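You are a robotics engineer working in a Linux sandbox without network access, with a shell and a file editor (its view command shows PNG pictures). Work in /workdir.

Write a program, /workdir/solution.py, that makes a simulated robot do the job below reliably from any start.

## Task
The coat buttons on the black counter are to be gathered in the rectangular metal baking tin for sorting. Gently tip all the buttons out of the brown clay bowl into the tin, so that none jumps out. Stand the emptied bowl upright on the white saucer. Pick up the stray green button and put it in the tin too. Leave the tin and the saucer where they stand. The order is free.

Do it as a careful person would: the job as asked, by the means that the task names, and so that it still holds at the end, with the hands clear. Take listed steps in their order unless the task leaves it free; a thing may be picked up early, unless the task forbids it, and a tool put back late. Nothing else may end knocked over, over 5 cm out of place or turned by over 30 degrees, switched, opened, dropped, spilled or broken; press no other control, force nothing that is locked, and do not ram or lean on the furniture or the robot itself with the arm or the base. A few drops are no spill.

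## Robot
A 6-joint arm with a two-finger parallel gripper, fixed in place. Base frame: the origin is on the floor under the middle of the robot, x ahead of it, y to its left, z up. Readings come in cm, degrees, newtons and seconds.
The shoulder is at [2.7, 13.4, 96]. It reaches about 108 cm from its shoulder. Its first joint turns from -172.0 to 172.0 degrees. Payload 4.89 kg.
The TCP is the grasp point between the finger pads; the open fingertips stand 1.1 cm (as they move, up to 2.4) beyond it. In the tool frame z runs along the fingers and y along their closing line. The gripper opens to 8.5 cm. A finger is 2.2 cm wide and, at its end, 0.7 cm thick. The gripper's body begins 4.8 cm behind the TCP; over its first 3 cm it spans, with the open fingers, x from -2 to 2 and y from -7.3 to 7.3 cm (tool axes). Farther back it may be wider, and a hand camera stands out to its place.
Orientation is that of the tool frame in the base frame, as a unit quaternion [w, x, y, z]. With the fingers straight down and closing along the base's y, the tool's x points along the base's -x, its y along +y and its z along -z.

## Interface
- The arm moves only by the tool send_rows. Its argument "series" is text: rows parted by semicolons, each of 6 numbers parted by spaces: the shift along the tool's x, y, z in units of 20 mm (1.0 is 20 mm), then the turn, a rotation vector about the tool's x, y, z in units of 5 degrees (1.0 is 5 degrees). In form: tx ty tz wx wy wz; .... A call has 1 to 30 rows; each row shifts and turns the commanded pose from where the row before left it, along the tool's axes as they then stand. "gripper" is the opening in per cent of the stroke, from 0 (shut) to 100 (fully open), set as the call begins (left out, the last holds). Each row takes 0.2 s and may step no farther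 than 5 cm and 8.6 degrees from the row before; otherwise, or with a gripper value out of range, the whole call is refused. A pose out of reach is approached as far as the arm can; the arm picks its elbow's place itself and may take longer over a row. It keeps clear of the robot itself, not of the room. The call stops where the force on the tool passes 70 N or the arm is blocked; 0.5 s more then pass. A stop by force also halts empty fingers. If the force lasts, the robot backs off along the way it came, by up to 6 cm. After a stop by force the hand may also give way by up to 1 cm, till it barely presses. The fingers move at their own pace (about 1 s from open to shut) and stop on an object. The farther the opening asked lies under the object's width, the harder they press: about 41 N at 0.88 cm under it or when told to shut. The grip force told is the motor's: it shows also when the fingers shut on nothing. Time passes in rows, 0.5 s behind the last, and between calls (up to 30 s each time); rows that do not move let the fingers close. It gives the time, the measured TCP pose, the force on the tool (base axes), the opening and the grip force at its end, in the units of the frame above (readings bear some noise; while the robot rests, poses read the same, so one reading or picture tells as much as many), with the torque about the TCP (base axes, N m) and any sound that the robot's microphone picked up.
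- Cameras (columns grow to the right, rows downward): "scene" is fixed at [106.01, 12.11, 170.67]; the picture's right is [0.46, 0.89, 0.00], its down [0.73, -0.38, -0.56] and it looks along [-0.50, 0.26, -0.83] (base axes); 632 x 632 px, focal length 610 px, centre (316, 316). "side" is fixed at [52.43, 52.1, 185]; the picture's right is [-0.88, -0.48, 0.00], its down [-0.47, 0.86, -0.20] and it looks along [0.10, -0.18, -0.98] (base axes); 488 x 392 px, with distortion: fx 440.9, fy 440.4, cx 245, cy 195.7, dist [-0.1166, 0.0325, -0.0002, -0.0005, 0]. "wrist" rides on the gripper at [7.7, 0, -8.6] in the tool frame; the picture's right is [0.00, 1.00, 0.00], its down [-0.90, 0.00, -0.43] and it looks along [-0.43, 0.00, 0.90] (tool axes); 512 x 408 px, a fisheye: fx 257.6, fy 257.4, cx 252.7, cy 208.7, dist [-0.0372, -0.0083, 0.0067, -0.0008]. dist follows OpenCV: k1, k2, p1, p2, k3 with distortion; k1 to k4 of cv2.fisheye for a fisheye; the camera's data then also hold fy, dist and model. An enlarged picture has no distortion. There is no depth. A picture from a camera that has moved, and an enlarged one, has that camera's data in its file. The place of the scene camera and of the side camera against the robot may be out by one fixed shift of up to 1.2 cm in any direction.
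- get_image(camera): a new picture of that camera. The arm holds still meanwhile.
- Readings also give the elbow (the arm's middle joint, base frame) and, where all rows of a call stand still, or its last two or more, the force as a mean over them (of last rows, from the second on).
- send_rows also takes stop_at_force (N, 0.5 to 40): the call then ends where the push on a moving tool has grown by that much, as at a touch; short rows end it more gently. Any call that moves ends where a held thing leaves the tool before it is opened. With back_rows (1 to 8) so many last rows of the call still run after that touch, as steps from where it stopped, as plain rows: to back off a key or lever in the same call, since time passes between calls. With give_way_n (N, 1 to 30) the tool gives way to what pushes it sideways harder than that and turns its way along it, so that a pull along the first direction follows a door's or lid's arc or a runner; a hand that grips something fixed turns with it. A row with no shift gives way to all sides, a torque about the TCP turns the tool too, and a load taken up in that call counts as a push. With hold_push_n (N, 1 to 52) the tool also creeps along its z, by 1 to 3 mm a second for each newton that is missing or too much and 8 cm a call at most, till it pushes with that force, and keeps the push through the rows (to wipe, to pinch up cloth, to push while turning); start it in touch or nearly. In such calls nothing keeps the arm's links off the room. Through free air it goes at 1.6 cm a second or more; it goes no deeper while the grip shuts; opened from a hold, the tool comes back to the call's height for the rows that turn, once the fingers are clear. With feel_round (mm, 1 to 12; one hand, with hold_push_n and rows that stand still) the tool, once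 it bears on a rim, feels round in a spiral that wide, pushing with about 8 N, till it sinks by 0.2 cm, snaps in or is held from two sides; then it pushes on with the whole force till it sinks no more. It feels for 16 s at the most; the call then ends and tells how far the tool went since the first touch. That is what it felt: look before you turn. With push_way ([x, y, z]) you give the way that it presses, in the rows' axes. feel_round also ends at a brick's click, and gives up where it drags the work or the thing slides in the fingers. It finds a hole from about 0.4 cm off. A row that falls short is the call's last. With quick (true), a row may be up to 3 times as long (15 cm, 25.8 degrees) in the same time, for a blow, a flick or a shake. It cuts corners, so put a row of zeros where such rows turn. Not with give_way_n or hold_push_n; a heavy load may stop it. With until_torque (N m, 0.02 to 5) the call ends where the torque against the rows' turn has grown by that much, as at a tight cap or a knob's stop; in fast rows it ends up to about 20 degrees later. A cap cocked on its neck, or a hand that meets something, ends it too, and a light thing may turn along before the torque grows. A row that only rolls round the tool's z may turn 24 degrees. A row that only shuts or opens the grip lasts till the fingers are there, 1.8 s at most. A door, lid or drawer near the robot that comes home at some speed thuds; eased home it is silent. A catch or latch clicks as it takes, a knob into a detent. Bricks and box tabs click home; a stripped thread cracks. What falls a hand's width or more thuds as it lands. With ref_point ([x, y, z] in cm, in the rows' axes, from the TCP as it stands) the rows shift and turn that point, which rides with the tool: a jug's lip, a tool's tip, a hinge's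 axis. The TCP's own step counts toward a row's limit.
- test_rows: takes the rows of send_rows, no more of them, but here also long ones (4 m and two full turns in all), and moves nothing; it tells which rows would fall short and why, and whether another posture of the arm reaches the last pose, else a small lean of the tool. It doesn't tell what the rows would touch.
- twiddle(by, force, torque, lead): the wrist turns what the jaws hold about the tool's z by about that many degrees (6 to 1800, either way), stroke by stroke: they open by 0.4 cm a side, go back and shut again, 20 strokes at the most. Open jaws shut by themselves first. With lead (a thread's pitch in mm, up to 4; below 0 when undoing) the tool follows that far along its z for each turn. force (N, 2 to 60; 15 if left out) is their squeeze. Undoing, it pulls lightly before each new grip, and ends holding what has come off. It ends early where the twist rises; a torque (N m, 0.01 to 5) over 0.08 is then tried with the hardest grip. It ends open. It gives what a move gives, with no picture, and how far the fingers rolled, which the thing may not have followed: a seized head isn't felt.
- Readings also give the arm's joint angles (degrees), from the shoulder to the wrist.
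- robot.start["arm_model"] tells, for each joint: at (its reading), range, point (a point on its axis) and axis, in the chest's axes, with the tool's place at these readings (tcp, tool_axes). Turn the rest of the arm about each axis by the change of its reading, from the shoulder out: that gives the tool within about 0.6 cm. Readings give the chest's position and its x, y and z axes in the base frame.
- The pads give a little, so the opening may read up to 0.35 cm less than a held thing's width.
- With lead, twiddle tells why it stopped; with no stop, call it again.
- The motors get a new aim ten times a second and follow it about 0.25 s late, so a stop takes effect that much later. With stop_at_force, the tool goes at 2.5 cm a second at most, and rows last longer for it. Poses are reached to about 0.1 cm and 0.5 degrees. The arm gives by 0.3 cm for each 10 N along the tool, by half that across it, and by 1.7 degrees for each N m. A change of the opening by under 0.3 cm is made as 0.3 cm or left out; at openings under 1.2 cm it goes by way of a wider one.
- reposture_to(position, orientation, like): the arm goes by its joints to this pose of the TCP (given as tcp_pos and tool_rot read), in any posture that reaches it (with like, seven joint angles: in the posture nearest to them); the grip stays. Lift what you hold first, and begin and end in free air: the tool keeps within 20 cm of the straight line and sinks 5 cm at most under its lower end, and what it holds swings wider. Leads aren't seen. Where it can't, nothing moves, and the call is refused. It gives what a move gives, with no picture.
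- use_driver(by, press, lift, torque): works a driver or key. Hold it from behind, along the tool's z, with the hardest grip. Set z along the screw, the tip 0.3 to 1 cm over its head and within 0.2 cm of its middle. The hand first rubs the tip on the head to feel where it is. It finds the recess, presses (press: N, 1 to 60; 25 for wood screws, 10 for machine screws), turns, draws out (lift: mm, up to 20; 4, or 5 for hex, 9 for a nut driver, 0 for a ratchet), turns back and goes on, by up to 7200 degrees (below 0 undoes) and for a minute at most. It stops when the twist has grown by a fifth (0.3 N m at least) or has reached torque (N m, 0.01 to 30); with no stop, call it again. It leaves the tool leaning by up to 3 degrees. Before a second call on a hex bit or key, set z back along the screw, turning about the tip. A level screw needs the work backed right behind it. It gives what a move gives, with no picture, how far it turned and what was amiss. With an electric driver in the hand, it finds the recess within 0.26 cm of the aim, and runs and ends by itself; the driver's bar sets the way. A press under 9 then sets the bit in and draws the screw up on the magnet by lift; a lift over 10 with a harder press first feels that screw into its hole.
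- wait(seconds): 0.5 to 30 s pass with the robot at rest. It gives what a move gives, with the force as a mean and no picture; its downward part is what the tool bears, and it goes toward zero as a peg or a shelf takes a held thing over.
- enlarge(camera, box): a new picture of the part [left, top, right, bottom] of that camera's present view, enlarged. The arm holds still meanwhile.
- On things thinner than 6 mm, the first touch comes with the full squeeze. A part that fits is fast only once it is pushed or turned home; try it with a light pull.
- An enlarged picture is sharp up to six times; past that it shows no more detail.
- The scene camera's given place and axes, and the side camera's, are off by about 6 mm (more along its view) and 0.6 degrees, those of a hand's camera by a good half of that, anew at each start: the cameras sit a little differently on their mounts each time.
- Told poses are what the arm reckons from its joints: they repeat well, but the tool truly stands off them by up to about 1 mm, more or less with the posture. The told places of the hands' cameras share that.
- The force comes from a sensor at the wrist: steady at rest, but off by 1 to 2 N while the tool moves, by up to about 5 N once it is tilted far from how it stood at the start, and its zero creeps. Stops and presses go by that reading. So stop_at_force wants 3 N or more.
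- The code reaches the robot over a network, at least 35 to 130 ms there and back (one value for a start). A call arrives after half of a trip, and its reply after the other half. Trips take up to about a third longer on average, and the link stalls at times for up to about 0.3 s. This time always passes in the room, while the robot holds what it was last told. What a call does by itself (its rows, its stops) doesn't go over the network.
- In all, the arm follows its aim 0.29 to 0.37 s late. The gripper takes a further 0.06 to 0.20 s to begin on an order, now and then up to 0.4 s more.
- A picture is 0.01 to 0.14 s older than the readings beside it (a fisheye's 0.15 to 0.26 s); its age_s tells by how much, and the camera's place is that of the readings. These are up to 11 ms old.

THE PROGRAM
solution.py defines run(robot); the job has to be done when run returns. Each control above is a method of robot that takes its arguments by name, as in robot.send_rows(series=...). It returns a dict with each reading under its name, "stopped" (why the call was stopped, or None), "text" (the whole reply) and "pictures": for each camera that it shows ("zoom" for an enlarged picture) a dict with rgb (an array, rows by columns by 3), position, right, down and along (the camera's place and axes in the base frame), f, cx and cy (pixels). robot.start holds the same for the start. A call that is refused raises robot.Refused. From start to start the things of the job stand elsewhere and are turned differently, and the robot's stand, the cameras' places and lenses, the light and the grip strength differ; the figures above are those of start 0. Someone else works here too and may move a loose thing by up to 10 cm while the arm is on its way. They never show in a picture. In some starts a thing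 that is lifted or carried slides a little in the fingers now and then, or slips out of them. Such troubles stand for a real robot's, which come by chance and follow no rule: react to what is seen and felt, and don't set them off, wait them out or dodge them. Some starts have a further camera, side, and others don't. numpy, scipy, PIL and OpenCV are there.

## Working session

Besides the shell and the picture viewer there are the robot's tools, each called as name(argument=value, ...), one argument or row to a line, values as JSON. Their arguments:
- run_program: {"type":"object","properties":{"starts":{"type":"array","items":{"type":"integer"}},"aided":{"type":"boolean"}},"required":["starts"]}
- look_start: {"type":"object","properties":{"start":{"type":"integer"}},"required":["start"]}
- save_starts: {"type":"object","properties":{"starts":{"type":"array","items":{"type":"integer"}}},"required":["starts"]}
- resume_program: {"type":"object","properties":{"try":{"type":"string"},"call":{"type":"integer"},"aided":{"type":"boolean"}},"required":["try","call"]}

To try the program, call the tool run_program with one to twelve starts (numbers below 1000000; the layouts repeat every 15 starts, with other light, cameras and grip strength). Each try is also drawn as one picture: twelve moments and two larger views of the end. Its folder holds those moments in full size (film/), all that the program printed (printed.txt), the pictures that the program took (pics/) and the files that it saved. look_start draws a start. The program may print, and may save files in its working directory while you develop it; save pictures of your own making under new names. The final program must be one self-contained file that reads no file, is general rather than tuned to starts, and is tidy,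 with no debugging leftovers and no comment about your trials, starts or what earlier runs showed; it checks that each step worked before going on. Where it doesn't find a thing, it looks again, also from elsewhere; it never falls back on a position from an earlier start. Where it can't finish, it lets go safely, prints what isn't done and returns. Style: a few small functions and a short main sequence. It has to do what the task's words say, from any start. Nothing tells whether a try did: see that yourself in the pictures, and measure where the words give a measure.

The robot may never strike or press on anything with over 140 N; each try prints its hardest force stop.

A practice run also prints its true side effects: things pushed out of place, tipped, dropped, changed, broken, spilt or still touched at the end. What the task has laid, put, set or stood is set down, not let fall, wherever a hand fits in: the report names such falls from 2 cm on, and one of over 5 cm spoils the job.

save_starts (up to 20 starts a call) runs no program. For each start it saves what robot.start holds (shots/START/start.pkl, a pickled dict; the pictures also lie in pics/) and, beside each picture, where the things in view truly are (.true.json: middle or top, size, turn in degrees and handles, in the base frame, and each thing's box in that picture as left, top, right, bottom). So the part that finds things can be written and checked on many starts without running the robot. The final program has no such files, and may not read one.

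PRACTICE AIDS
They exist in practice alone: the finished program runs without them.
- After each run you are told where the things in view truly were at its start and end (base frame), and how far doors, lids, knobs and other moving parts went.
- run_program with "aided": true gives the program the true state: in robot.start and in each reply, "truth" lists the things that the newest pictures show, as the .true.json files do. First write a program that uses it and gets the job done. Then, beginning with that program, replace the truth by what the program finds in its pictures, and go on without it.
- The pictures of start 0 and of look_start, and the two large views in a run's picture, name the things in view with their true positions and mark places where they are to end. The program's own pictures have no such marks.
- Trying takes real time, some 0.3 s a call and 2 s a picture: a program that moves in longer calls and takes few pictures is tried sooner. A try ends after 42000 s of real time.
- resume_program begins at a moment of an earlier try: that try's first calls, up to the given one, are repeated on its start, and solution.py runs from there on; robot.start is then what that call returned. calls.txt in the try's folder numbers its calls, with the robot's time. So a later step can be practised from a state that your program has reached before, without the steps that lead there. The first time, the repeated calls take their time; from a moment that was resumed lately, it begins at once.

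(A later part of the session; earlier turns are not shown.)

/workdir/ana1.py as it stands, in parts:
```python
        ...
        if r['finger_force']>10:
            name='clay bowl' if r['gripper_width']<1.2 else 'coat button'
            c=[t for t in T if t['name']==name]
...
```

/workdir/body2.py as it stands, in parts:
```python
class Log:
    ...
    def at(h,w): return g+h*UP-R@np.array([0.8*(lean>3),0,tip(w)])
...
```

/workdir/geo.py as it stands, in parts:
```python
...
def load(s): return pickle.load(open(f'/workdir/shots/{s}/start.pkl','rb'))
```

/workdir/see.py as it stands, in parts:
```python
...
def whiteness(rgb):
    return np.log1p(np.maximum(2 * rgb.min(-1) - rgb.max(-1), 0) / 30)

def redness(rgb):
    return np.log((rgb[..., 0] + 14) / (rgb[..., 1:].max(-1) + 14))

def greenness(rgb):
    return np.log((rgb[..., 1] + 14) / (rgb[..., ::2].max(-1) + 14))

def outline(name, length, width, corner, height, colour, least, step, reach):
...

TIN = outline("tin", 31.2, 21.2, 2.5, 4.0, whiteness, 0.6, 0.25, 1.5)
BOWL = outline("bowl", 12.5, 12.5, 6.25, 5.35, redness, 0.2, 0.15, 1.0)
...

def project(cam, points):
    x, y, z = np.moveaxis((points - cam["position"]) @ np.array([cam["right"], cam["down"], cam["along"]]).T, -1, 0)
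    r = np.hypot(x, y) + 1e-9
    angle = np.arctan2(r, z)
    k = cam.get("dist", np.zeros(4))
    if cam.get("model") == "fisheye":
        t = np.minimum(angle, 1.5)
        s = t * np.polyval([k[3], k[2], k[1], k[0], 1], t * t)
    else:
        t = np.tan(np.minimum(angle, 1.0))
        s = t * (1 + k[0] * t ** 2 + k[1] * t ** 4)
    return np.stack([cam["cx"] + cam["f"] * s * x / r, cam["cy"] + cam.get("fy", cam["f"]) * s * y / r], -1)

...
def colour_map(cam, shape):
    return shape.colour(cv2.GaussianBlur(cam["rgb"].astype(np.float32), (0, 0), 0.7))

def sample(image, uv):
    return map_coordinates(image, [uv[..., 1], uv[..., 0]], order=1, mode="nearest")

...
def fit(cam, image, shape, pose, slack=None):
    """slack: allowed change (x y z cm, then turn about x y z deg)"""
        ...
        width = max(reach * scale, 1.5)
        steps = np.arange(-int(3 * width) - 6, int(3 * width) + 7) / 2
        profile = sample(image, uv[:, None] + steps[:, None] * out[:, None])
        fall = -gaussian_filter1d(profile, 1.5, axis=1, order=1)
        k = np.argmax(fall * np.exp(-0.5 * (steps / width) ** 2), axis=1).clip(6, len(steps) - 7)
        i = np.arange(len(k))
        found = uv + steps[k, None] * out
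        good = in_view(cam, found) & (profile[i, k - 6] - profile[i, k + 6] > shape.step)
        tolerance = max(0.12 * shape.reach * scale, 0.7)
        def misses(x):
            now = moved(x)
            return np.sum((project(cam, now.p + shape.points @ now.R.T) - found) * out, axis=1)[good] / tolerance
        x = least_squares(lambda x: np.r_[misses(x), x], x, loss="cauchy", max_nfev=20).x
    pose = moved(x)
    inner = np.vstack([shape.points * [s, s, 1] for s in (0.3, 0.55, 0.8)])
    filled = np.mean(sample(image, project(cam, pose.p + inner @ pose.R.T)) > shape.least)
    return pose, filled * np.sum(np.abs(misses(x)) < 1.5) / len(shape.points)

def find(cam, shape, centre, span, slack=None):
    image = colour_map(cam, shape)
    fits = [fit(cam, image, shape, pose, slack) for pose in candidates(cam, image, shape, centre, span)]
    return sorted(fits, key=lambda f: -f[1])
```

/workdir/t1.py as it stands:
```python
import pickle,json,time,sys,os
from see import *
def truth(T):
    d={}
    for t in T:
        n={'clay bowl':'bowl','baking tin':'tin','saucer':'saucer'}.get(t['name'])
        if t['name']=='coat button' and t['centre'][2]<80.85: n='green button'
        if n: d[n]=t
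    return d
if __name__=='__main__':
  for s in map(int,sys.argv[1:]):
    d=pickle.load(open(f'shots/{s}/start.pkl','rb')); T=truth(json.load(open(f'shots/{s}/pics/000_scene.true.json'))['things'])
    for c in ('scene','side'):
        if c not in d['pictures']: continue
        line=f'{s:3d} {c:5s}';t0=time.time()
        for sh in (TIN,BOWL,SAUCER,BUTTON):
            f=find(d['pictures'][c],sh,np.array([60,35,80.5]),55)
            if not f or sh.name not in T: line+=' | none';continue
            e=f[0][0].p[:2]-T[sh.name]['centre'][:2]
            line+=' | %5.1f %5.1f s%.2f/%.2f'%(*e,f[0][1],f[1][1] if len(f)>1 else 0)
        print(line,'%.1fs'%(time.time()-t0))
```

View /tmp/m.png

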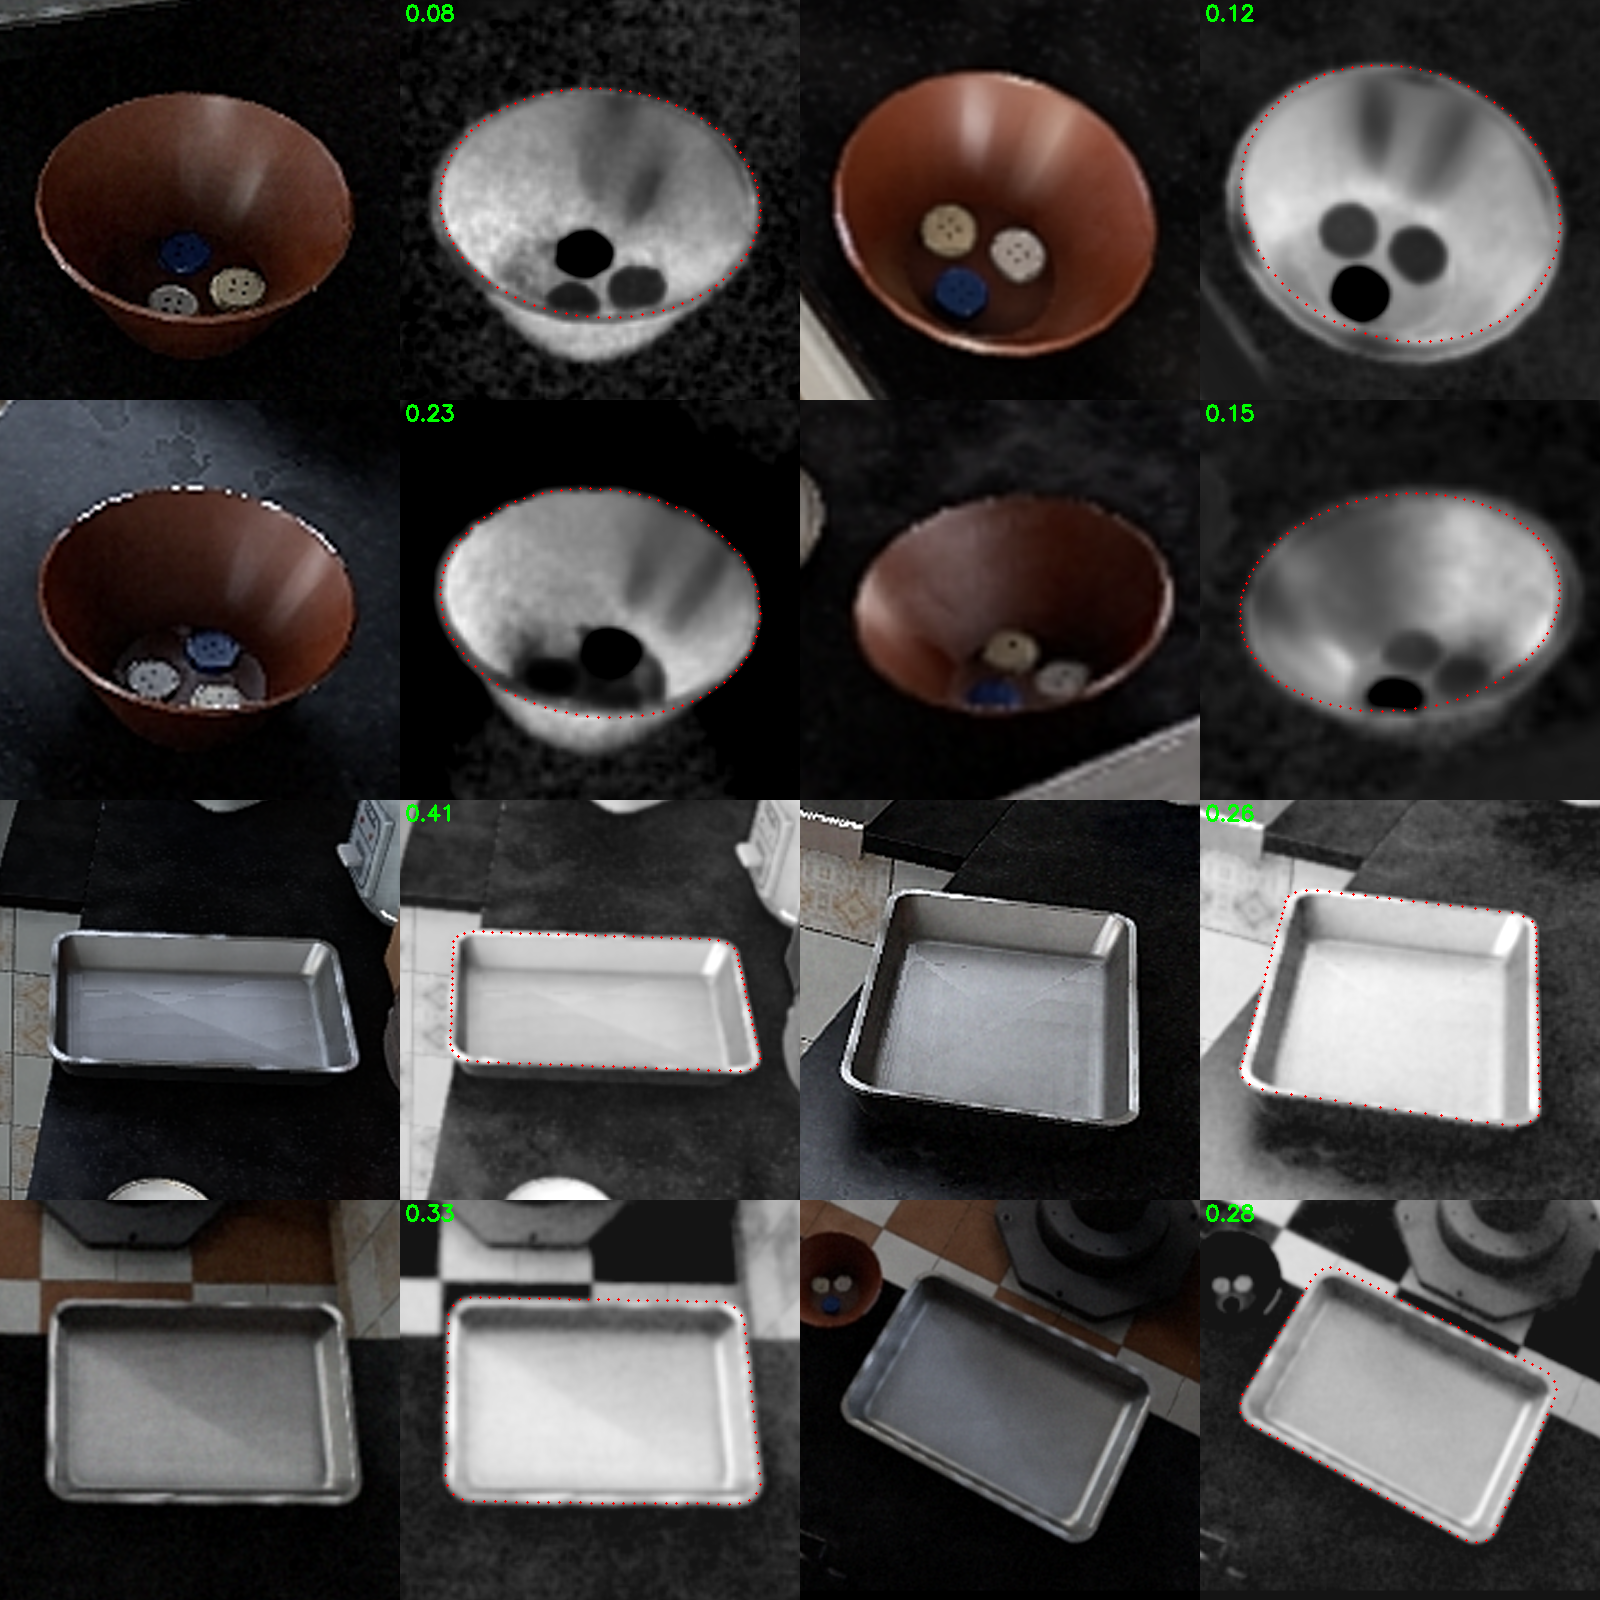

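```bash
cd /workdir; python3 - <<'E'
s=open('see.py').read()
s=s.replace("return np.log1p(np.maximum(2 * rgb.min(-1) - rgb.max(-1), 0) / 30)","return 10 * np.sqrt(np.maximum(2 * rgb.min(-1) - rgb.max(-1), 0) + 10) - 32")
s=s.replace("np.log((rgb[..., 0] + 14) / (rgb[..., 1:].max(-1) + 14))","np.clip(rgb[..., 0] - rgb[..., 1:].max(-1), 0, 60)")
s=s.replace("np.log((rgb[..., 1] + 14) / (rgb[..., ::2].max(-1) + 14))","np.maximum(rgb[..., 1] - rgb[..., ::2].max(-1), 0)")
a=s.index('TIN = outline');b=s.index('def project')
s=s[:a]+'''TIN = outline("tin", 31.2, 21.2, 2.5, 4.0, whiteness, 25, 10, 1.5)
BOWL = outline("bowl", 12.3, 12.3, 6.15, 5.35, redness, 12, 8, 1.0)
SAUCER = outline("saucer", 11.2, 11.2, 5.6, 1.3, whiteness, 50, 25, 1.0)
BUTTON = outline("green button", 2.2, 2.2, 1.1, 0.3, greenness, 10, 8, 0.5)

'''+s[b:]
s=s.replace("tolerance = max(0.12 * shape.reach * scale, 0.7)","tolerance = 0.12 * shape.reach * scale + 0.4")
open('see.py','w').write(s)
E
cat > t4.py <<'E'
# statistics over fixed cameras
import pickle,json,sys
from see import *
from t1 import truth
from multiprocessing import Pool
def one(s):
    d=pickle.load(open(f'shots/{s}/start.pkl','rb')); T=truth(json.load(open(f'shots/{s}/pics/000_side.true.json'))['things']+json.load(open(f'shots/{s}/pics/000_scene.true.json'))['things'])
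    out=[]
    for c in ('scene','side'):
        for sh in (TIN,BOWL,SAUCER,BUTTON):
            f=find(d['pictures'][c],sh,np.array([60,35,80.5]),55)
            ok=[x[1] for x in f if np.linalg.norm(x[0].p[:2]-T[sh.name]['centre'][:2])<4]
            bad=[x[1] for x in f if np.linalg.norm(x[0].p[:2]-T[sh.name]['centre'][:2])>=4]
            out.append((c,sh.name,s,max(ok,default=0),max(bad,default=0)))
    return out
R=sum(Pool(2).map(one,range(40)),[])
for c in ('scene','side'):
    for sh in (TIN,BOWL,SAUCER,BUTTON):
        r=np.array([x[2:] for x in R if x[:2]==(c,sh.name)])
        print(c,sh.name,'true',np.percentile(r[:,1],[0,10,50]).round(2),'false',np.percentile(r[:,2],[50,90,100]).round(2),'wrong',r[r[:,1]<=r[:,2]].round(2).tolist())
E
python3 t4.py
cat > t5.py <<'E'
import pickle,glob
from see import *
from t1 import truth
for f in sorted(glob.glob('runs/004*/log.pkl')):
    L=pickle.load(open(f,'rb')); P=[r for n,k,r in L if n=='get_image']; T=truth(L[0][2]['truth'])
    line=f[9:-8].ljust(8)
    for i,sh in ((0,TIN),(6,TIN),(0,SAUCER),(7,BOWL),(8,BOWL),(1,BUTTON),(2,BUTTON)):
        cam=P[i]['pictures']['wrist']; c=np.r_[T[sh.name]['centre'][:2],80.5]
        p,s=find(cam,sh,c,12)[0]; q,_=fit(cam,colour_map(cam,sh),sh,p,[10,10,10,0,0,10*(sh is TIN)])
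        R=Rotation.from_quat(np.roll(P[i]['tool_rot'],-1)).as_matrix()
        line+='|%5.2f %5.2f s%.2f %.3f'%(*(R.T@(p.p-c))[:2],s,np.linalg.norm(p.p-cam['position'])/np.linalg.norm(q.p-cam['position']))
    print(line)
E
python3 t5.py
```

```text
scene tin true [0.   0.41 0.61] false [0.35 0.47 0.67] wrong [[17.0, 0.0, 0.67], [19.0, 0.45, 0.5], [26.0, 0.46, 0.51], [28.0, 0.04, 0.33], [30.0, 0.38, 0.4]]
scene bowl true [0.25 0.38 0.68] false [0.27 0.39 0.52] wrong [[22.0, 0.42, 0.52]]
scene saucer true [0.   0.88 1.  ] false [0.33 0.46 0.99] wrong [[22.0, 0.0, 0.99]]
scene green button true [0. 1. 1.] false [0. 0. 1.] wrong [[22.0, 0.0, 1.0]]
side tin true [0.24 0.41 0.7 ] false [0.36 0.56 0.74] wrong [[3.0, 0.4, 0.49], [15.0, 0.32, 0.4], [16.0, 0.49, 0.55], [36.0, 0.58, 0.61], [39.0, 0.24, 0.28]]
side bowl true [0.48 0.61 0.68] false [0.51 0.65 0.77] wrong [[12.0, 0.48, 0.65], [15.0, 0.57, 0.64], [30.0, 0.69, 0.77], [37.0, 0.64, 0.72]]
side saucer true [0.89 1.   1.  ] false [0.51 0.61 0.72] wrong []
side green button true [1. 1. 1.] false [0. 0. 0.] wrong []Traceback (most recent call last):
  File "/workdir/t5.py", line 10, in <module>
    R=Rotation.from_quat(np.roll(P[i]['tool_rot'],-1)).as_matrix()
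                                 ~~~~^^^^^^^^^^^^
KeyError: 'tool_rot'
```

```bash
cd /workdir; python3 - <<'E'
s=open('t5.py').read()
s=s.replace("P=[r for n,k,r in L if n=='get_image']","P=[dict(L[i-1][2],**r) for i,(n,k,r) in enumerate(L) if n=='get_image']")
open('t5.py','w').write(s)
s=open('see.py').read()
s=s.replace("    return pose, filled *","""    around = project(cam, pose.p + (shape.points + 1.3 * shape.normals) @ pose.R.T)
    filled *= min(1, 2 * np.mean(sample(cam["rgb"].max(-1), around) < 55))
    return pose, filled *""")
open('see.py','w').write(s)
E
python3 t5.py; python3 t4.py
```

```text
start1  | 0.35 -0.21 s0.57 0.987| 0.38 -0.03 s0.50 0.994| 0.30 -0.25 s1.00 1.003| 0.40  0.06 s0.86 0.998| 0.38  0.17 s0.59 0.997| 0.20 -0.22 s1.00 0.986| 0.33 -0.07 s1.00 1.002
start12 |-0.01  0.09 s0.60 1.003| 0.02  0.41 s0.41 1.020|-0.16 -0.27 s1.00 1.021| 0.29  0.30 s0.89 1.015| 0.26  0.38 s0.69 1.017|-0.14 -0.08 s1.00 1.003|-0.13  0.02 s0.92 1.040
start13 |-0.27  0.58 s0.50 0.999|-0.12  0.63 s0.43 0.984| 0.01  0.61 s1.00 1.008|-0.37  0.40 s0.76 0.984|-0.42  0.63 s0.27 0.971|-0.15  0.39 s1.00 1.003|-0.04  0.41 s1.00 1.012
start2  |-0.27 -0.24 s0.75 1.006| 0.14 -0.15 s0.41 0.979|-0.14 -0.17 s1.00 1.001| 0.05 -0.12 s0.82 0.992| 0.08  0.01 s0.34 0.986| 0.09 -0.18 s1.00 0.991| 0.18 -0.17 s1.00 1.001
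start3  |-0.16  0.15 s0.44 1.003|-0.30 -0.02 s0.60 0.999|-0.30 -0.08 s1.00 1.007|-0.02 -0.04 s0.86 1.007|-0.09  0.06 s0.55 1.008|-0.23 -0.02 s1.00 1.004|-0.28 -0.03 s1.00 1.036
start4  | 0.56 -0.41 s0.38 0.975|-0.24 -0.66 s0.12 0.961| 1.05 -0.11 s1.00 0.986| 0.59 -0.09 s0.68 0.978| 0.42  0.21 s0.21 0.965| 0.56 -0.07 s1.00 0.962| 0.68 -0.03 s1.00 0.977
start5  |-0.09  0.36 s0.54 1.006| 0.13  0.13 s0.53 1.004|-0.20  0.19 s1.00 1.016| 0.24  0.22 s0.65 1.010| 0.17  0.37 s0.56 1.006|-0.14 -0.06 s1.00 1.005|-0.09  0.17 s0.95 1.046
start7  |-0.37 -0.40 s1.00 1.004|-0.05 -0.39 s0.66 1.005| 0.29 -0.61 s1.00 1.032| 0.01 -0.33 s0.68 1.020| 0.00 -0.49 s0.51 1.028| 0.00 -0.44 s1.00 1.033|-0.05 -0.44 s0.97 1.047
scene tin true [0.   0.38 0.61] false [0.2  0.33 0.67] wrong [[17.0, 0.0, 0.67], [18.0, 0.33, 0.34], [28.0, 0.04, 0.26]]
scene bowl true [0.25 0.38 0.68] false [0.16 0.3  0.44] wrong [[22.0, 0.42, 0.44]]
scene saucer true [0.   0.88 1.  ] false [0.3  0.44 0.99] wrong [[22.0, 0.0, 0.99]]
scene green button true [0. 1. 1.] false [0. 0. 1.] wrong [[22.0, 0.0, 1.0]]
side tin true [0.24 0.41 0.7 ] false [0.34 0.52 0.74] wrong [[3.0, 0.4, 0.49], [15.0, 0.32, 0.39], [16.0, 0.49, 0.51], [36.0, 0.58, 0.61], [39.0, 0.24, 0.28]]
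side bowl true [0.48 0.61 0.68] false [0.24 0.55 0.77] wrong [[30.0, 0.69, 0.77], [37.0, 0.64, 0.72]]
side saucer true [0.89 1.   1.  ] false [0.48 0.6  0.64] wrong []
side green button true [1. 1. 1.] false [0. 0. 0.] wrong []
```

```bash
cd /workdir; cat > t6.py <<'E'
import pickle,glob
from see import *
ims=[]
tip=lambda w: -3.3+np.sqrt(5.715**2-(w/2-.49)**2)
for f in sorted(glob.glob('runs/004*/log.pkl')):
    L=pickle.load(open(f,'rb')); P=[dict(L[i-1][2],**r) for i,(n,k,r) in enumerate(L) if n=='get_image']
    for i in (0,1):
        r=P[i];cam=r['pictures']['wrist'];R=Rotation.from_quat(np.roll(r['tool_rot'],-1)).as_matrix();w=r['gripper_width']
        y=np.arange(-6.5,6.5,.025);z=np.arange(3.5,-4,-.025)
        g=np.array(r['tcp_pos'])+1.1*R[:,0]+y[None,:,None]*R[:,1]+z[:,None,None]*R[:,2]
        uv=project(cam,g).astype(np.float32); im=cv2.remap(cam['rgb'],uv[...,0],uv[...,1],cv2.INTER_CUBIC)
        for s in (-1,1):
            cv2.rectangle(im,(int((s*w/2+6.5)*40),int((3.5-tip(w))*40)),(int((s*(w/2+.7)+6.5)*40),int((3.5-tip(w)+3.75)*40)),(0,255,255),1)
        cv2.putText(im,f[9:-8],(5,20),0,.7,(0,255,0),2); ims.append(im)
cv2.imwrite('/tmp/m.png',np.vstack([np.hstack(ims[i:i+4]) for i in range(0,16,4)])[...,::-1])
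E
python3 t6.py
```

```text
(no output)
```

View /tmp/m.png

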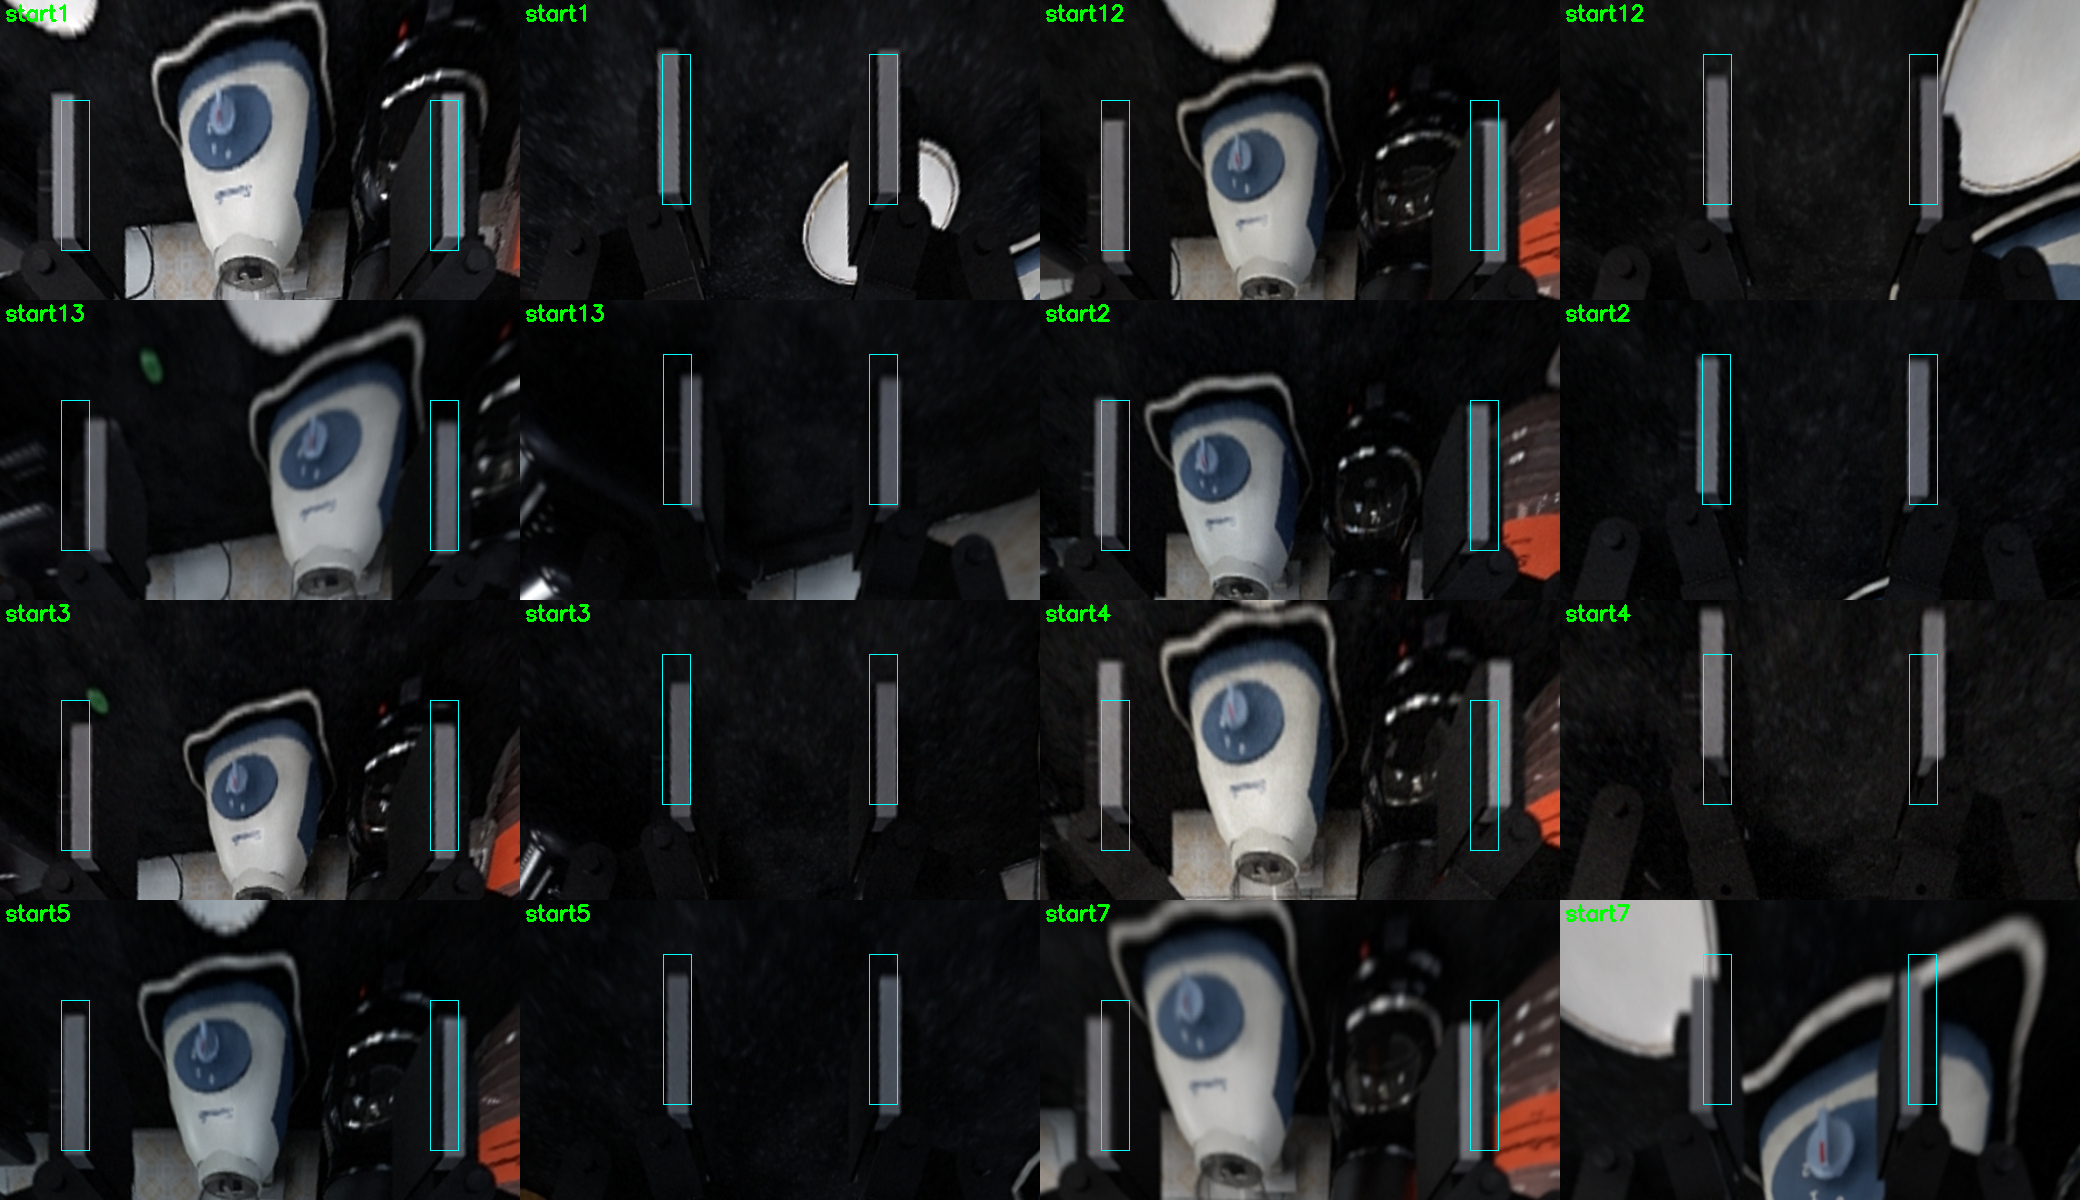

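```bash
cd /workdir; cat > t7.py <<'E'
import pickle,glob
from see import *
from t1 import truth
ims=[]
for f in sorted(glob.glob('runs/004*/log.pkl')):
    L=pickle.load(open(f,'rb')); P=[dict(L[i-1][2],**r) for i,(n,k,r) in enumerate(L) if n=='get_image']; T=truth(L[0][2]['truth'])
    for i in (0,6):
        cam=P[i]['pictures']['wrist']; c=np.r_[T['tin']['centre'][:2],80.5]; im=colour_map(cam,TIN)
        p,s=find(cam,TIN,c,12)[0]; p,s=fit(cam,im,TIN,p,[10,10,1,0,0,10])
        o=np.linspace(-2,2,100); uv=project(cam,p.p+(TIN.points[None]+o[:,None,None]*TIN.normals[None])@p.R.T).astype(np.float32)
        a=cv2.remap(cam['rgb'],uv[...,0],uv[...,1],cv2.INTER_LINEAR); a=cv2.resize(a,(768,100),interpolation=cv2.INTER_NEAREST); a[50,::4]=(255,0,0)
        cv2.putText(a,'%s %.2f dz %.2f'%(f[9:-8],s,p.p[2]-80.5),(5,95),0,.5,(0,255,0),1); ims.append(a)
cv2.imwrite('/tmp/m.png',np.vstack([np.hstack(ims[i:i+2]) for i in range(0,16,2)])[...,::-1])
out=[]
for s in range(40):
    c=pickle.load(open(f'shots/{s}/start.pkl','rb'))['pictures']['scene']; q=c['position']+c['along']*(80.5-c['position'][2])/c['along'][2]
    out.append((int(np.degrees(np.arctan2(q[1],q[0]-6))),int(np.hypot(q[0]-6,q[1]))))
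print(out)
E
python3 t7.py
```

```text
[(41, 60), (41, 54), (47, 50), (50, 63), (53, 51), (44, 40), (48, 69), (63, 83), (41, 42), (39, 51), (59, 67), (38, 70), (62, 80), (41, 59), (47, 52), (44, 59), (42, 53), (57, 66), (45, 67), (53, 56), (33, 61), (46, 65), (39, 60), (50, 46), (50, 72), (55, 50), (58, 62), (33, 58), (34, 54), (55, 72), (47, 79), (34, 57), (59, 66), (50, 75), (55, 75), (46, 46), (48, 65), (58, 60), (27, 46), (53, 76)]
```

View /tmp/m.png

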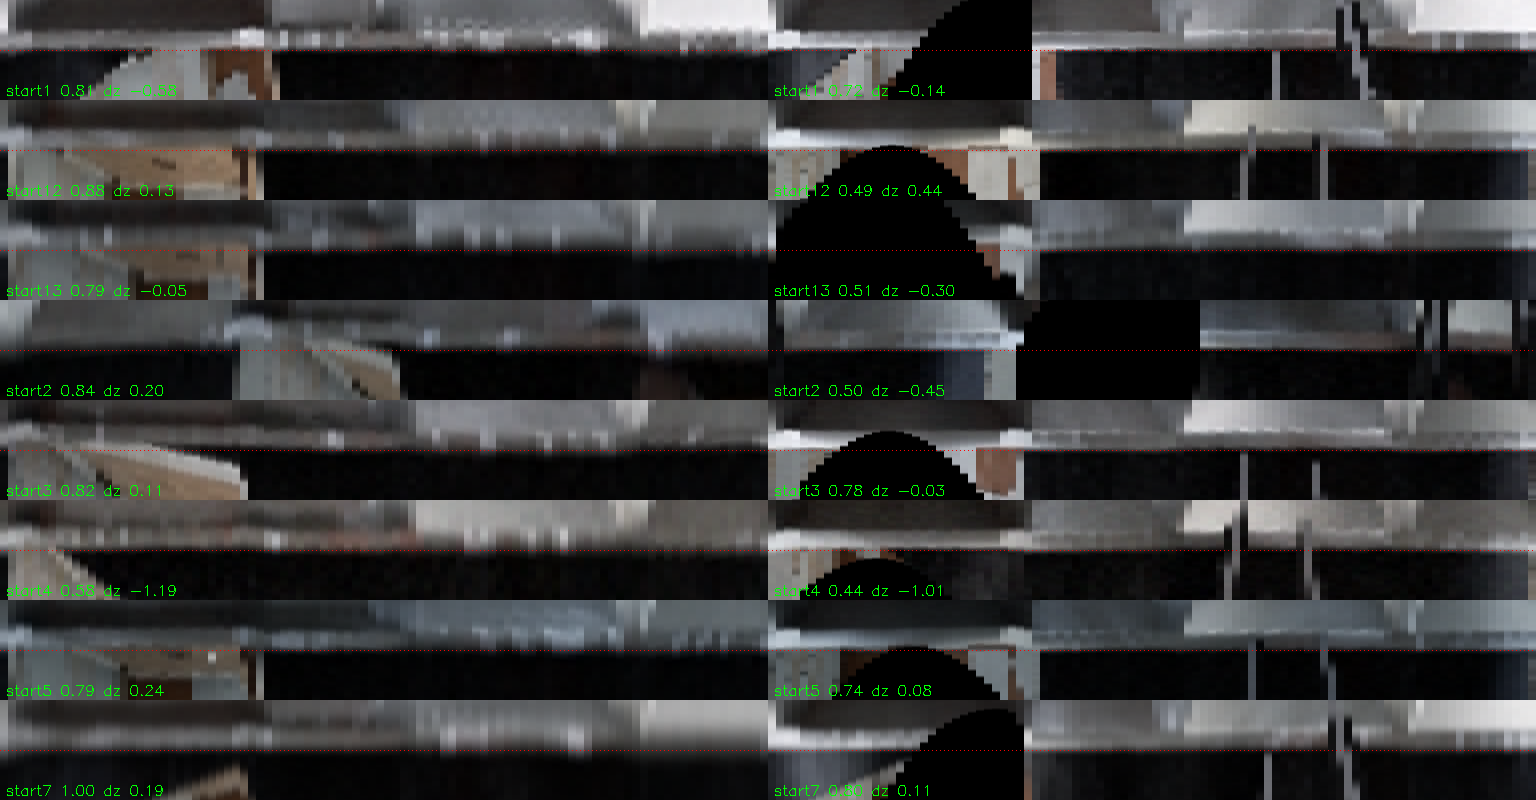

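```bash
cd /workdir; cat > main.py <<'E'
"""Gather the coat buttons in the baking tin and stand the emptied bowl on the saucer.

Lengths are in cm, angles in degrees. A thing's pose has its origin under its middle, at its foot.
Things are found by fitting their outlines to the pictures; heights are confirmed by touch.
"""
from collections import namedtuple

import cv2
import numpy as np
from scipy.ndimage import gaussian_filter1d, map_coordinates, maximum_filter
from scipy.optimize import least_squares
from scipy.spatial.transform import Rotation

UP = np.array([0.0, 0.0, 1.0])
COUNTER = 80.5                               # nominal height of the counter
SHOULDER = np.array([6.0, 0.0, 96.0])        # where the arm's first two axes meet
ARM_REACH = 80.3                             # shoulder to wrist, with the elbow still bent
BOWL_LIP = np.array([6.2, 0.0, 5.4])
BOWL_HEEL = np.array([3.2, 0.0, 0.0])
BOWL_SLANT = 29.0                            # the wall's angle from the vertical
TIN_FLOOR = 0.4
CARRY = 6.5                                  # a height that clears the tin and the bowl
PINCH_GAP = 3.7                              # opening before a grasp


class Trouble(Exception):
    """A step did not work; the job looks again and goes on from what it sees."""


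# ---------------------------------------------------------------- geometry

class Pose(namedtuple("Pose", "p R")):
    def __matmul__(self, other):
        return Pose(self.place(other.p), self.R @ other.R)

    def place(self, points):
        return self.p + np.asarray(points) @ self.R.T

    def local(self, points):
        return (points - self.p) @ self.R

    def inverse(self):
        return Pose(-self.p @ self.R, self.R.T)

    def shifted(self, by):
        return Pose(self.p + by, self.R)


def turn(x=0.0, y=0.0, z=0.0):
    return Rotation.from_rotvec([x, y, z], degrees=True).as_matrix()


def toward(angle):
    return turn(z=angle)[:, 0]


def heading(point):
    return np.degrees(np.arctan2(point[1] - SHOULDER[1], point[0] - SHOULDER[0]))


def apart(a, b):
    return np.linalg.norm((a - b)[..., :2], axis=-1)


def downward(yaw, lean):
    """Fingers down and leaning out along yaw, closing across it, the camera on the near side."""
    return turn(z=yaw) @ turn(y=180 - lean)


def fingertip(opening):
    """How far the fingertips stand beyond the TCP; they swing on an arc."""
    return np.sqrt(5.715 ** 2 - (opening / 2 - 0.49) ** 2) - 3.3


def in_reach(pose):
    wrist = pose.place([0, 0, -24.2])
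    side = toward(heading(wrist) - np.degrees(np.arcsin(13.4 / apart(wrist, SHOULDER))) + 90)
    link = np.cross(pose.R[:, 2], side)
    return np.linalg.norm(wrist - 13.4 * side - 10 * link / np.linalg.norm(link) - SHOULDER) < ARM_REACH


# ---------------------------------------------------------------- seeing

def whiteness(rgb):
    return 10 * np.sqrt(np.maximum(2 * rgb.min(-1) - rgb.max(-1), 0) + 10) - 32


def redness(rgb):
    return np.clip(rgb[..., 0] - rgb[..., 1:].max(-1), 0, 60)


def greenness(rgb):
    return np.maximum(rgb[..., 1] - rgb[..., ::2].max(-1), 0)


class Shape:
    """A rounded rectangle or circle at some height, repeated at each of its middles.

    Its colour measure is over `least` inside it and falls by `step` across its edge;
    `grain` is the distance over which that edge is looked for.
    """

    def __init__(self, name, size, corner, height, colour, least, step, grain, middles=((0, 0),)):
        self.name, self.corner, self.height = name, corner, height
        self.colour, self.least, self.step, self.grain = colour, least, step, grain
        self.core = np.array(size) / 2 - corner
        self.yaws = range(0, 180, 4) if size[0] > size[1] else [0]
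        angles = np.linspace(0, 2 * np.pi, 2001) + 1e-6
        ring = np.c_[np.cos(angles), np.sin(angles)]
        ring = np.sign(ring) * self.core + corner * ring
        along = np.r_[0, np.cumsum(np.linalg.norm(np.diff(ring, axis=0), axis=1))]
        ring = np.transpose([np.interp(np.arange(96) / 96 * along[-1], along, c) for c in ring.T])
        out = np.c_[(ring - ring.clip(-self.core, self.core)) / corner, np.zeros(96)]
        self.normals = np.vstack([out for _ in middles])
        self.points = np.vstack([np.c_[ring + m, np.full(96, height)] for m in middles])
        self.inner = np.vstack([np.c_[ring * s + m, np.full(96, height)] for m in middles for s in (0.3, 0.55, 0.8)])

    def outside(self, pose, points):
        """The level distance of points from the outline, negative inside it."""
        beyond = np.abs(pose.local(points)[..., :2]) - self.core
        return np.linalg.norm(np.maximum(beyond, 0), axis=-1) + np.minimum(beyond.max(-1), 0) - self.corner


TIN = Shape("tin", (31.2, 21.2), 2.5, 4.0, whiteness, 25, 10, 1.5)
BOWL = Shape("bowl", (12.3, 12.3), 6.15, 5.35, redness, 12, 8, 1.0)
SAUCER = Shape("saucer", (11.2, 11.2), 5.6, 1.3, whiteness, 50, 25, 1.0)
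BUTTON = Shape("green button", (2.2, 2.2), 1.1, 0.3, greenness, 10, 8, 0.5)


class View:
    """A picture with its camera's model; `free` marks the pixels that may show the counter."""

    def __init__(self, picture):
        self.camera = picture
        self.pose = Pose(np.array(picture["position"]), np.transpose([picture[k] for k in ("right", "down", "along")]))
        self.rgb = cv2.GaussianBlur(picture["rgb"].astype(np.float32), (0, 0), 0.7)
        self.free = np.zeros(self.rgb.shape[:2], np.uint8)
        self.free[2:-2, 2:-2] = 1
        if picture.get("model") == "fisheye":
            rows, cols = np.indices(self.free.shape)
            self.free[np.hypot(cols - picture["cx"], rows - picture["cy"]) > 0.97 * picture["f"]] = 0

    def project(self, points):
        camera = self.camera
        x, y, z = np.moveaxis(self.pose.local(points), -1, 0)
        r = np.hypot(x, y) + 1e-9
        k = camera.get("dist", np.zeros(4))
        if camera.get("model") == "fisheye":
            t = np.minimum(np.arctan2(r, z), 1.5)
            s = t * np.polyval([k[3], k[2], k[1], k[0], 1], t * t) / r
        else:
            t = np.tan(np.minimum(np.arctan2(r, z), 1.0))
            s = t * np.polyval([k[1], k[0], 1], t * t) / r
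        return np.stack([camera["cx"] + camera["f"] * s * x, camera["cy"] + camera.get("fy", camera["f"]) * s * y], -1)

    def hide(self, points):
        """Leave out what the hull of these points covers."""
        hull = cv2.convexHull(self.project(points).astype(np.int32))
        cv2.fillConvexPoly(self.free, hull, 0)
        cv2.polylines(self.free, [hull], True, 0, 7)

    def shows(self, pixels):
        return sample(self.free, pixels, 0) > 0


def sample(image, pixels, order=1):
    return map_coordinates(image, [pixels[..., 1], pixels[..., 0]], order=order, mode="nearest")


def candidates(view, shape, centre, span, count):
    """The poses within span of centre where the edges in a view from above best match the outline."""
    cell = shape.grain / 3
    half = int(apart(shape.points, 0).max() / cell) + 2
    ticks = np.arange(-int(span / cell) - half, int(span / cell) + half + 1) * cell
    pixels = view.project(centre + np.stack(np.broadcast_arrays(ticks[None], ticks[:, None], shape.height), -1))
    top = cv2.GaussianBlur(sample(shape.colour(view.rgb), pixels), (0, 0), 1.2)
    slope = np.dstack(np.gradient(np.maximum(top, shape.least / 3))[::-1]) * view.shows(pixels)[..., None]
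    slope = (slope / (np.linalg.norm(slope, axis=2, keepdims=True) + shape.step / 4)).astype(np.float32)
    matches = []
    for yaw in shape.yaws:
        cols, rows = np.rint((shape.points @ turn(z=-yaw))[:, :2] / cell).astype(int).T + half
        stencil = np.zeros((2 * half + 1, 2 * half + 1, 2), np.float32)
        np.add.at(stencil, (rows, cols), -(shape.normals @ turn(z=-yaw))[:, :2])
        matches.append(cv2.matchTemplate(slope, stencil, cv2.TM_CCORR))
    best, which = np.max(matches, 0), np.argmax(matches, 0)
    peaks = np.argwhere((best == maximum_filter(best, half)) & (best > 0.12 * len(shape.points)))
    return [Pose(centre + [ticks[j + half], ticks[i + half], 0], turn(z=shape.yaws[which[i, j]]))
            for i, j in sorted(peaks, key=lambda ij: -best[tuple(ij)])[:count]]


def fit(view, shape, start, slack):
    """Draw the outline onto the picture's edges; slack is the likely change (shift, then turn).

    Returns the pose and a score from 0 to 1 for how well edge and colour agree with it.
    """
    def moved(x):
        return Pose(start.p + x[:3] * slack[:3], turn(*x[3:] * slack[3:]) @ start.R)

    def misses(x):
        return np.sum((view.project(moved(x).place(shape.points)) - edge) * out, axis=1)[good] / tolerance

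    image, x, each = shape.colour(view.rgb), np.zeros(6), np.arange(len(shape.points))
    for reach in (1.0, 0.6, 0.4):
        pose = moved(x)
        pixels = view.project(pose.place(shape.points))
        along = (view.project(pose.place(shape.points + 0.1 * np.cross(UP, shape.normals))) - pixels) / 0.1
        out = along[:, ::-1] * [-1, 1] / (np.linalg.norm(along, axis=1, keepdims=True) + 1e-9)
        grain = shape.grain * np.median(np.linalg.norm(along, axis=1))
        width, tolerance = max(reach * grain, 1.5), 0.12 * grain + 0.4
        steps = np.arange(-int(3 * width) - 6, int(3 * width) + 7) / 2
        profile = sample(image, pixels[:, None] + steps[:, None] * out[:, None])
        fall = -gaussian_filter1d(profile, 1.5, axis=1, order=1) * np.exp(-0.5 * (steps / width) ** 2)
        k = np.argmax(fall, axis=1).clip(6, len(steps) - 7)
        edge = pixels + steps[k, None] * out
        shown = view.shows(pixels) & view.shows(edge)
        good = shown & (profile[each, k - 6] - profile[each, k + 6] > shape.step)
        x = least_squares(lambda x: np.r_[misses(x), x], x, loss="cauchy", max_nfev=20).x
    inner = view.project(moved(x).place(shape.inner))
    inner = inner[view.shows(inner)]
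    filled = np.sum(sample(image, inner) > shape.least) / max(len(inner), 1)
    return moved(x), filled * np.sum(np.abs(misses(x)) < 1.5) / max(shown.sum(), 0.45 * len(each))


def find(view, shape, centre, span, count=3):
    """The fits of a thing standing at centre's height and within span of it, the best first."""
    slack = np.array([5, 5, 0.3 * shape.grain, 0, 0, 10 * (len(shape.yaws) > 1)])
    fits = []
    for start in candidates(view, shape, centre, span, count):
        pose, score = fit(view, shape, start, slack)
        ray = pose.p + shape.height * UP - view.pose.p
        if abs(pose.p[2] - centre[2]) < 2.5:
            fits.append((pose.shifted(ray * (centre[2] - pose.p[2]) / ray[2]), score))
    return sorted(fits, key=lambda f: -f[1])


def camera_offset(picture, hand, opening):
    """How far the hand camera sits off its told place (tool axes), by the light sides of the finger pads."""
    pads = Shape("pads", (0.5, 3.5), 0.05, 0, whiteness, 20, 10, 0.25, [(s * (opening / 2 + 0.33), 0) for s in (-1, 1)])
    face = Pose(np.array([1.1, 0, fingertip(opening) - 1.85]), np.roll(np.eye(3), 1, axis=0))
    view = View(picture)
    view.pose = (hand @ face).inverse() @ view.pose
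    fits = [fit(view, pads, start, np.array([1, 1, 1, 0, 0, 0]))
            for depth in (-0.5, 0, 0.5) for start in candidates(view, pads, depth * UP, 1.6, 1)]
    pose, score = max(fits, key=lambda f: f[1], default=(None, 0))
    return -face.R @ pose.p if score > 0.6 else None
E
cat > t8.py <<'E'
import pickle,glob
from main import *
import main
from t1 import truth
E=[]
for f in sorted(glob.glob('runs/004*/log.pkl')):
    L=pickle.load(open(f,'rb')); P=[dict(L[i-1][2],**r) for i,(n,k,r) in enumerate(L) if n=='get_image']; T=truth(L[0][2]['truth'])
    H=lambda r:Pose(np.array(r['tcp_pos']),Rotation.from_quat(np.roll(r['tool_rot'],-1)).as_matrix())
    offs=[camera_offset(r['pictures']['wrist'],H(r),r['gripper_width']) for r in [L[0][2]]+[P[i] for i in (0,1,2,6,7)]]
    print(f[9:-8],*[None if o is None else o.round(2) for o in offs])
    off=np.median([o for o in offs if o is not None],0)
    line='      '
    for i,sh in ((0,TIN),(6,TIN),(0,SAUCER),(7,BOWL),(8,BOWL),(1,BUTTON),(2,BUTTON)):
        v=View(P[i]['pictures']['wrist']); v.pose=v.pose.shifted(H(P[i]).R@off); c=np.r_[T[sh.name]['centre'][:2],80.5]
        p,s=find(v,sh,c,12)[0]; q,_=fit(v,sh,p,np.array([5,5,5,0,0,5*(sh is TIN)]))
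        e=(H(P[i]).R.T@(p.p-c))[:2]; E.append(np.r_[e,q.p[2]-80.5])
        line+='|%5.2f %5.2f s%.2f %5.2f'%(*e,s,q.p[2]-80.5)
    print(line)
E=np.reshape(E,(-1,7,3));print(E.mean(0).round(2).tolist(),E.std(0).round(2).tolist())
E
python3 t8.py
```

```text
start1 [-0.36  0.04  0.21] [-0.4   0.06  0.23] [-0.42  0.04  0.34] [-0.39  0.04  0.35] [-0.54  0.06  0.46] [-0.6  -0.06  0.48]
      |-0.13 -0.56 s0.87 -0.84|-0.02 -0.01 s0.86 -0.48| 0.03 -0.07 s1.00 -0.06| 0.11  0.08 s0.86 -0.37| 0.19  0.37 s0.72 -0.38|-0.08 -0.18 s1.00 -0.63| 0.11 -0.03 s1.00 -0.32
start12 [-0.18 -0.11  0.67] [-0.27 -0.08  0.68] [-0.28 -0.09  0.8 ] [-0.26 -0.1   0.81] [-0.37 -0.09  0.94] [-0.46 -0.18  0.89]
      |-0.19 -0.33 s0.89 -0.60|-0.04  0.02 s0.88 -0.37|-0.04 -0.25 s1.00  0.15| 0.22  0.07 s0.89 -0.26| 0.29  0.44 s0.75 -0.34|-0.10 -0.18 s1.00 -0.77| 0.10 -0.07 s0.96 -0.29
start13 [ 0.29 -0.24  0.16] [ 0.29 -0.28 -0.04] [ 0.19 -0.25  0.06] [ 0.18 -0.29  0.13] [ 0.19 -0.3   0.2 ] [ 0.26 -0.3   0.23]
      |-0.05  0.16 s0.89 -0.25|-0.08  0.26 s0.96 -0.49| 0.31  0.30 s1.00  0.19|-0.11  0.17 s0.87 -0.43| 0.02  0.44 s0.63 -0.50| 0.12  0.12 s1.00 -0.17| 0.29  0.12 s1.00 -0.07
start2 [-0.11  0.18 -0.04] [-0.11  0.21 -0.01] [-0.15  0.18  0.09] [-0.16  0.19  0.11] [-0.12  0.16  0.14] [-0.13  0.17  0.16]
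      |-0.34 -0.13 s0.82  0.13|-0.36  0.07 s0.85 -0.57|-0.25 -0.00 s1.00 -0.06| 0.01  0.06 s0.82 -0.38| 0.15  0.35 s0.64 -0.44| 0.01  0.01 s1.00 -0.25| 0.11  0.02 s1.00 -0.09
start3 [ 0.07 -0.1   0.36] [ 0.06 -0.07  0.32] [-0.   -0.08  0.52] [-0.02 -0.07  0.53] [-0.02 -0.06  0.51] [-0.04  0.04  0.57]
      |-0.06 -0.28 s0.84 -0.37|-0.26 -0.10 s0.93 -0.54|-0.15 -0.12 s1.00 -0.19| 0.10 -0.15 s0.86 -0.24| 0.12  0.12 s0.77 -0.27|-0.08 -0.09 s1.00 -0.40|-0.03 -0.10 s1.00 -0.06
start4 [-0.43 -0.02 -0.56] [-0.34 -0.08 -0.6 ] [-0.49 -0.06 -0.42] [-0.51 -0.08 -0.38] [-0.38 -0.07 -0.32] [-0.41 -0.08 -0.31]
      | 0.12 -0.58 s0.94 -0.72|-0.13 -0.09 s0.88 -0.61| 0.41 -0.22 s1.00 -0.10| 0.13 -0.06 s0.87 -0.22| 0.05  0.14 s0.75 -0.27|-0.00 -0.16 s1.00 -0.44| 0.05 -0.10 s1.00  0.06
start5 [-0.16 -0.11  0.52] [-0.24 -0.09  0.53] [-0.24 -0.08  0.69] [-0.23 -0.11  0.67] [-0.35 -0.11  0.71] [-0.4  -0.16  0.74]
      |-0.22 -0.01 s0.79 -0.38|-0.01  0.01 s0.80 -0.60|-0.13  0.13 s1.00  0.03| 0.18  0.06 s0.70 -0.28| 0.24  0.45 s0.56 -0.43|-0.12 -0.16 s1.00 -0.51| 0.05  0.05 s1.00 -0.07
start7 [-0.14  0.38  0.65] [-0.08  0.39  0.44] [-0.2   0.34  0.6 ] [-0.15  0.37  0.58] [-0.25  0.33  0.69] [-0.23  0.42  0.67]
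      |-0.47 -0.36 s1.00 -0.39|-0.12 -0.02 s0.93 -0.50| 0.33  0.03 s1.00  0.73| 0.04 -0.10 s0.86 -0.19| 0.06  0.07 s0.72 -0.21| 0.06 -0.03 s1.00  0.06| 0.12 -0.04 s1.00 -0.01
[[-0.17, -0.26, -0.43], [-0.13, 0.02, -0.52], [0.06, -0.03, 0.09], [0.08, 0.02, -0.3], [0.14, 0.3, -0.36], [-0.03, -0.09, -0.39], [0.1, -0.02, -0.1]] [[0.17, 0.24, 0.28], [0.12, 0.11, 0.07], [0.24, 0.17, 0.27], [0.1, 0.1, 0.08], [0.09, 0.15, 0.09], [0.08, 0.1, 0.25], [0.08, 0.07, 0.12]]
```

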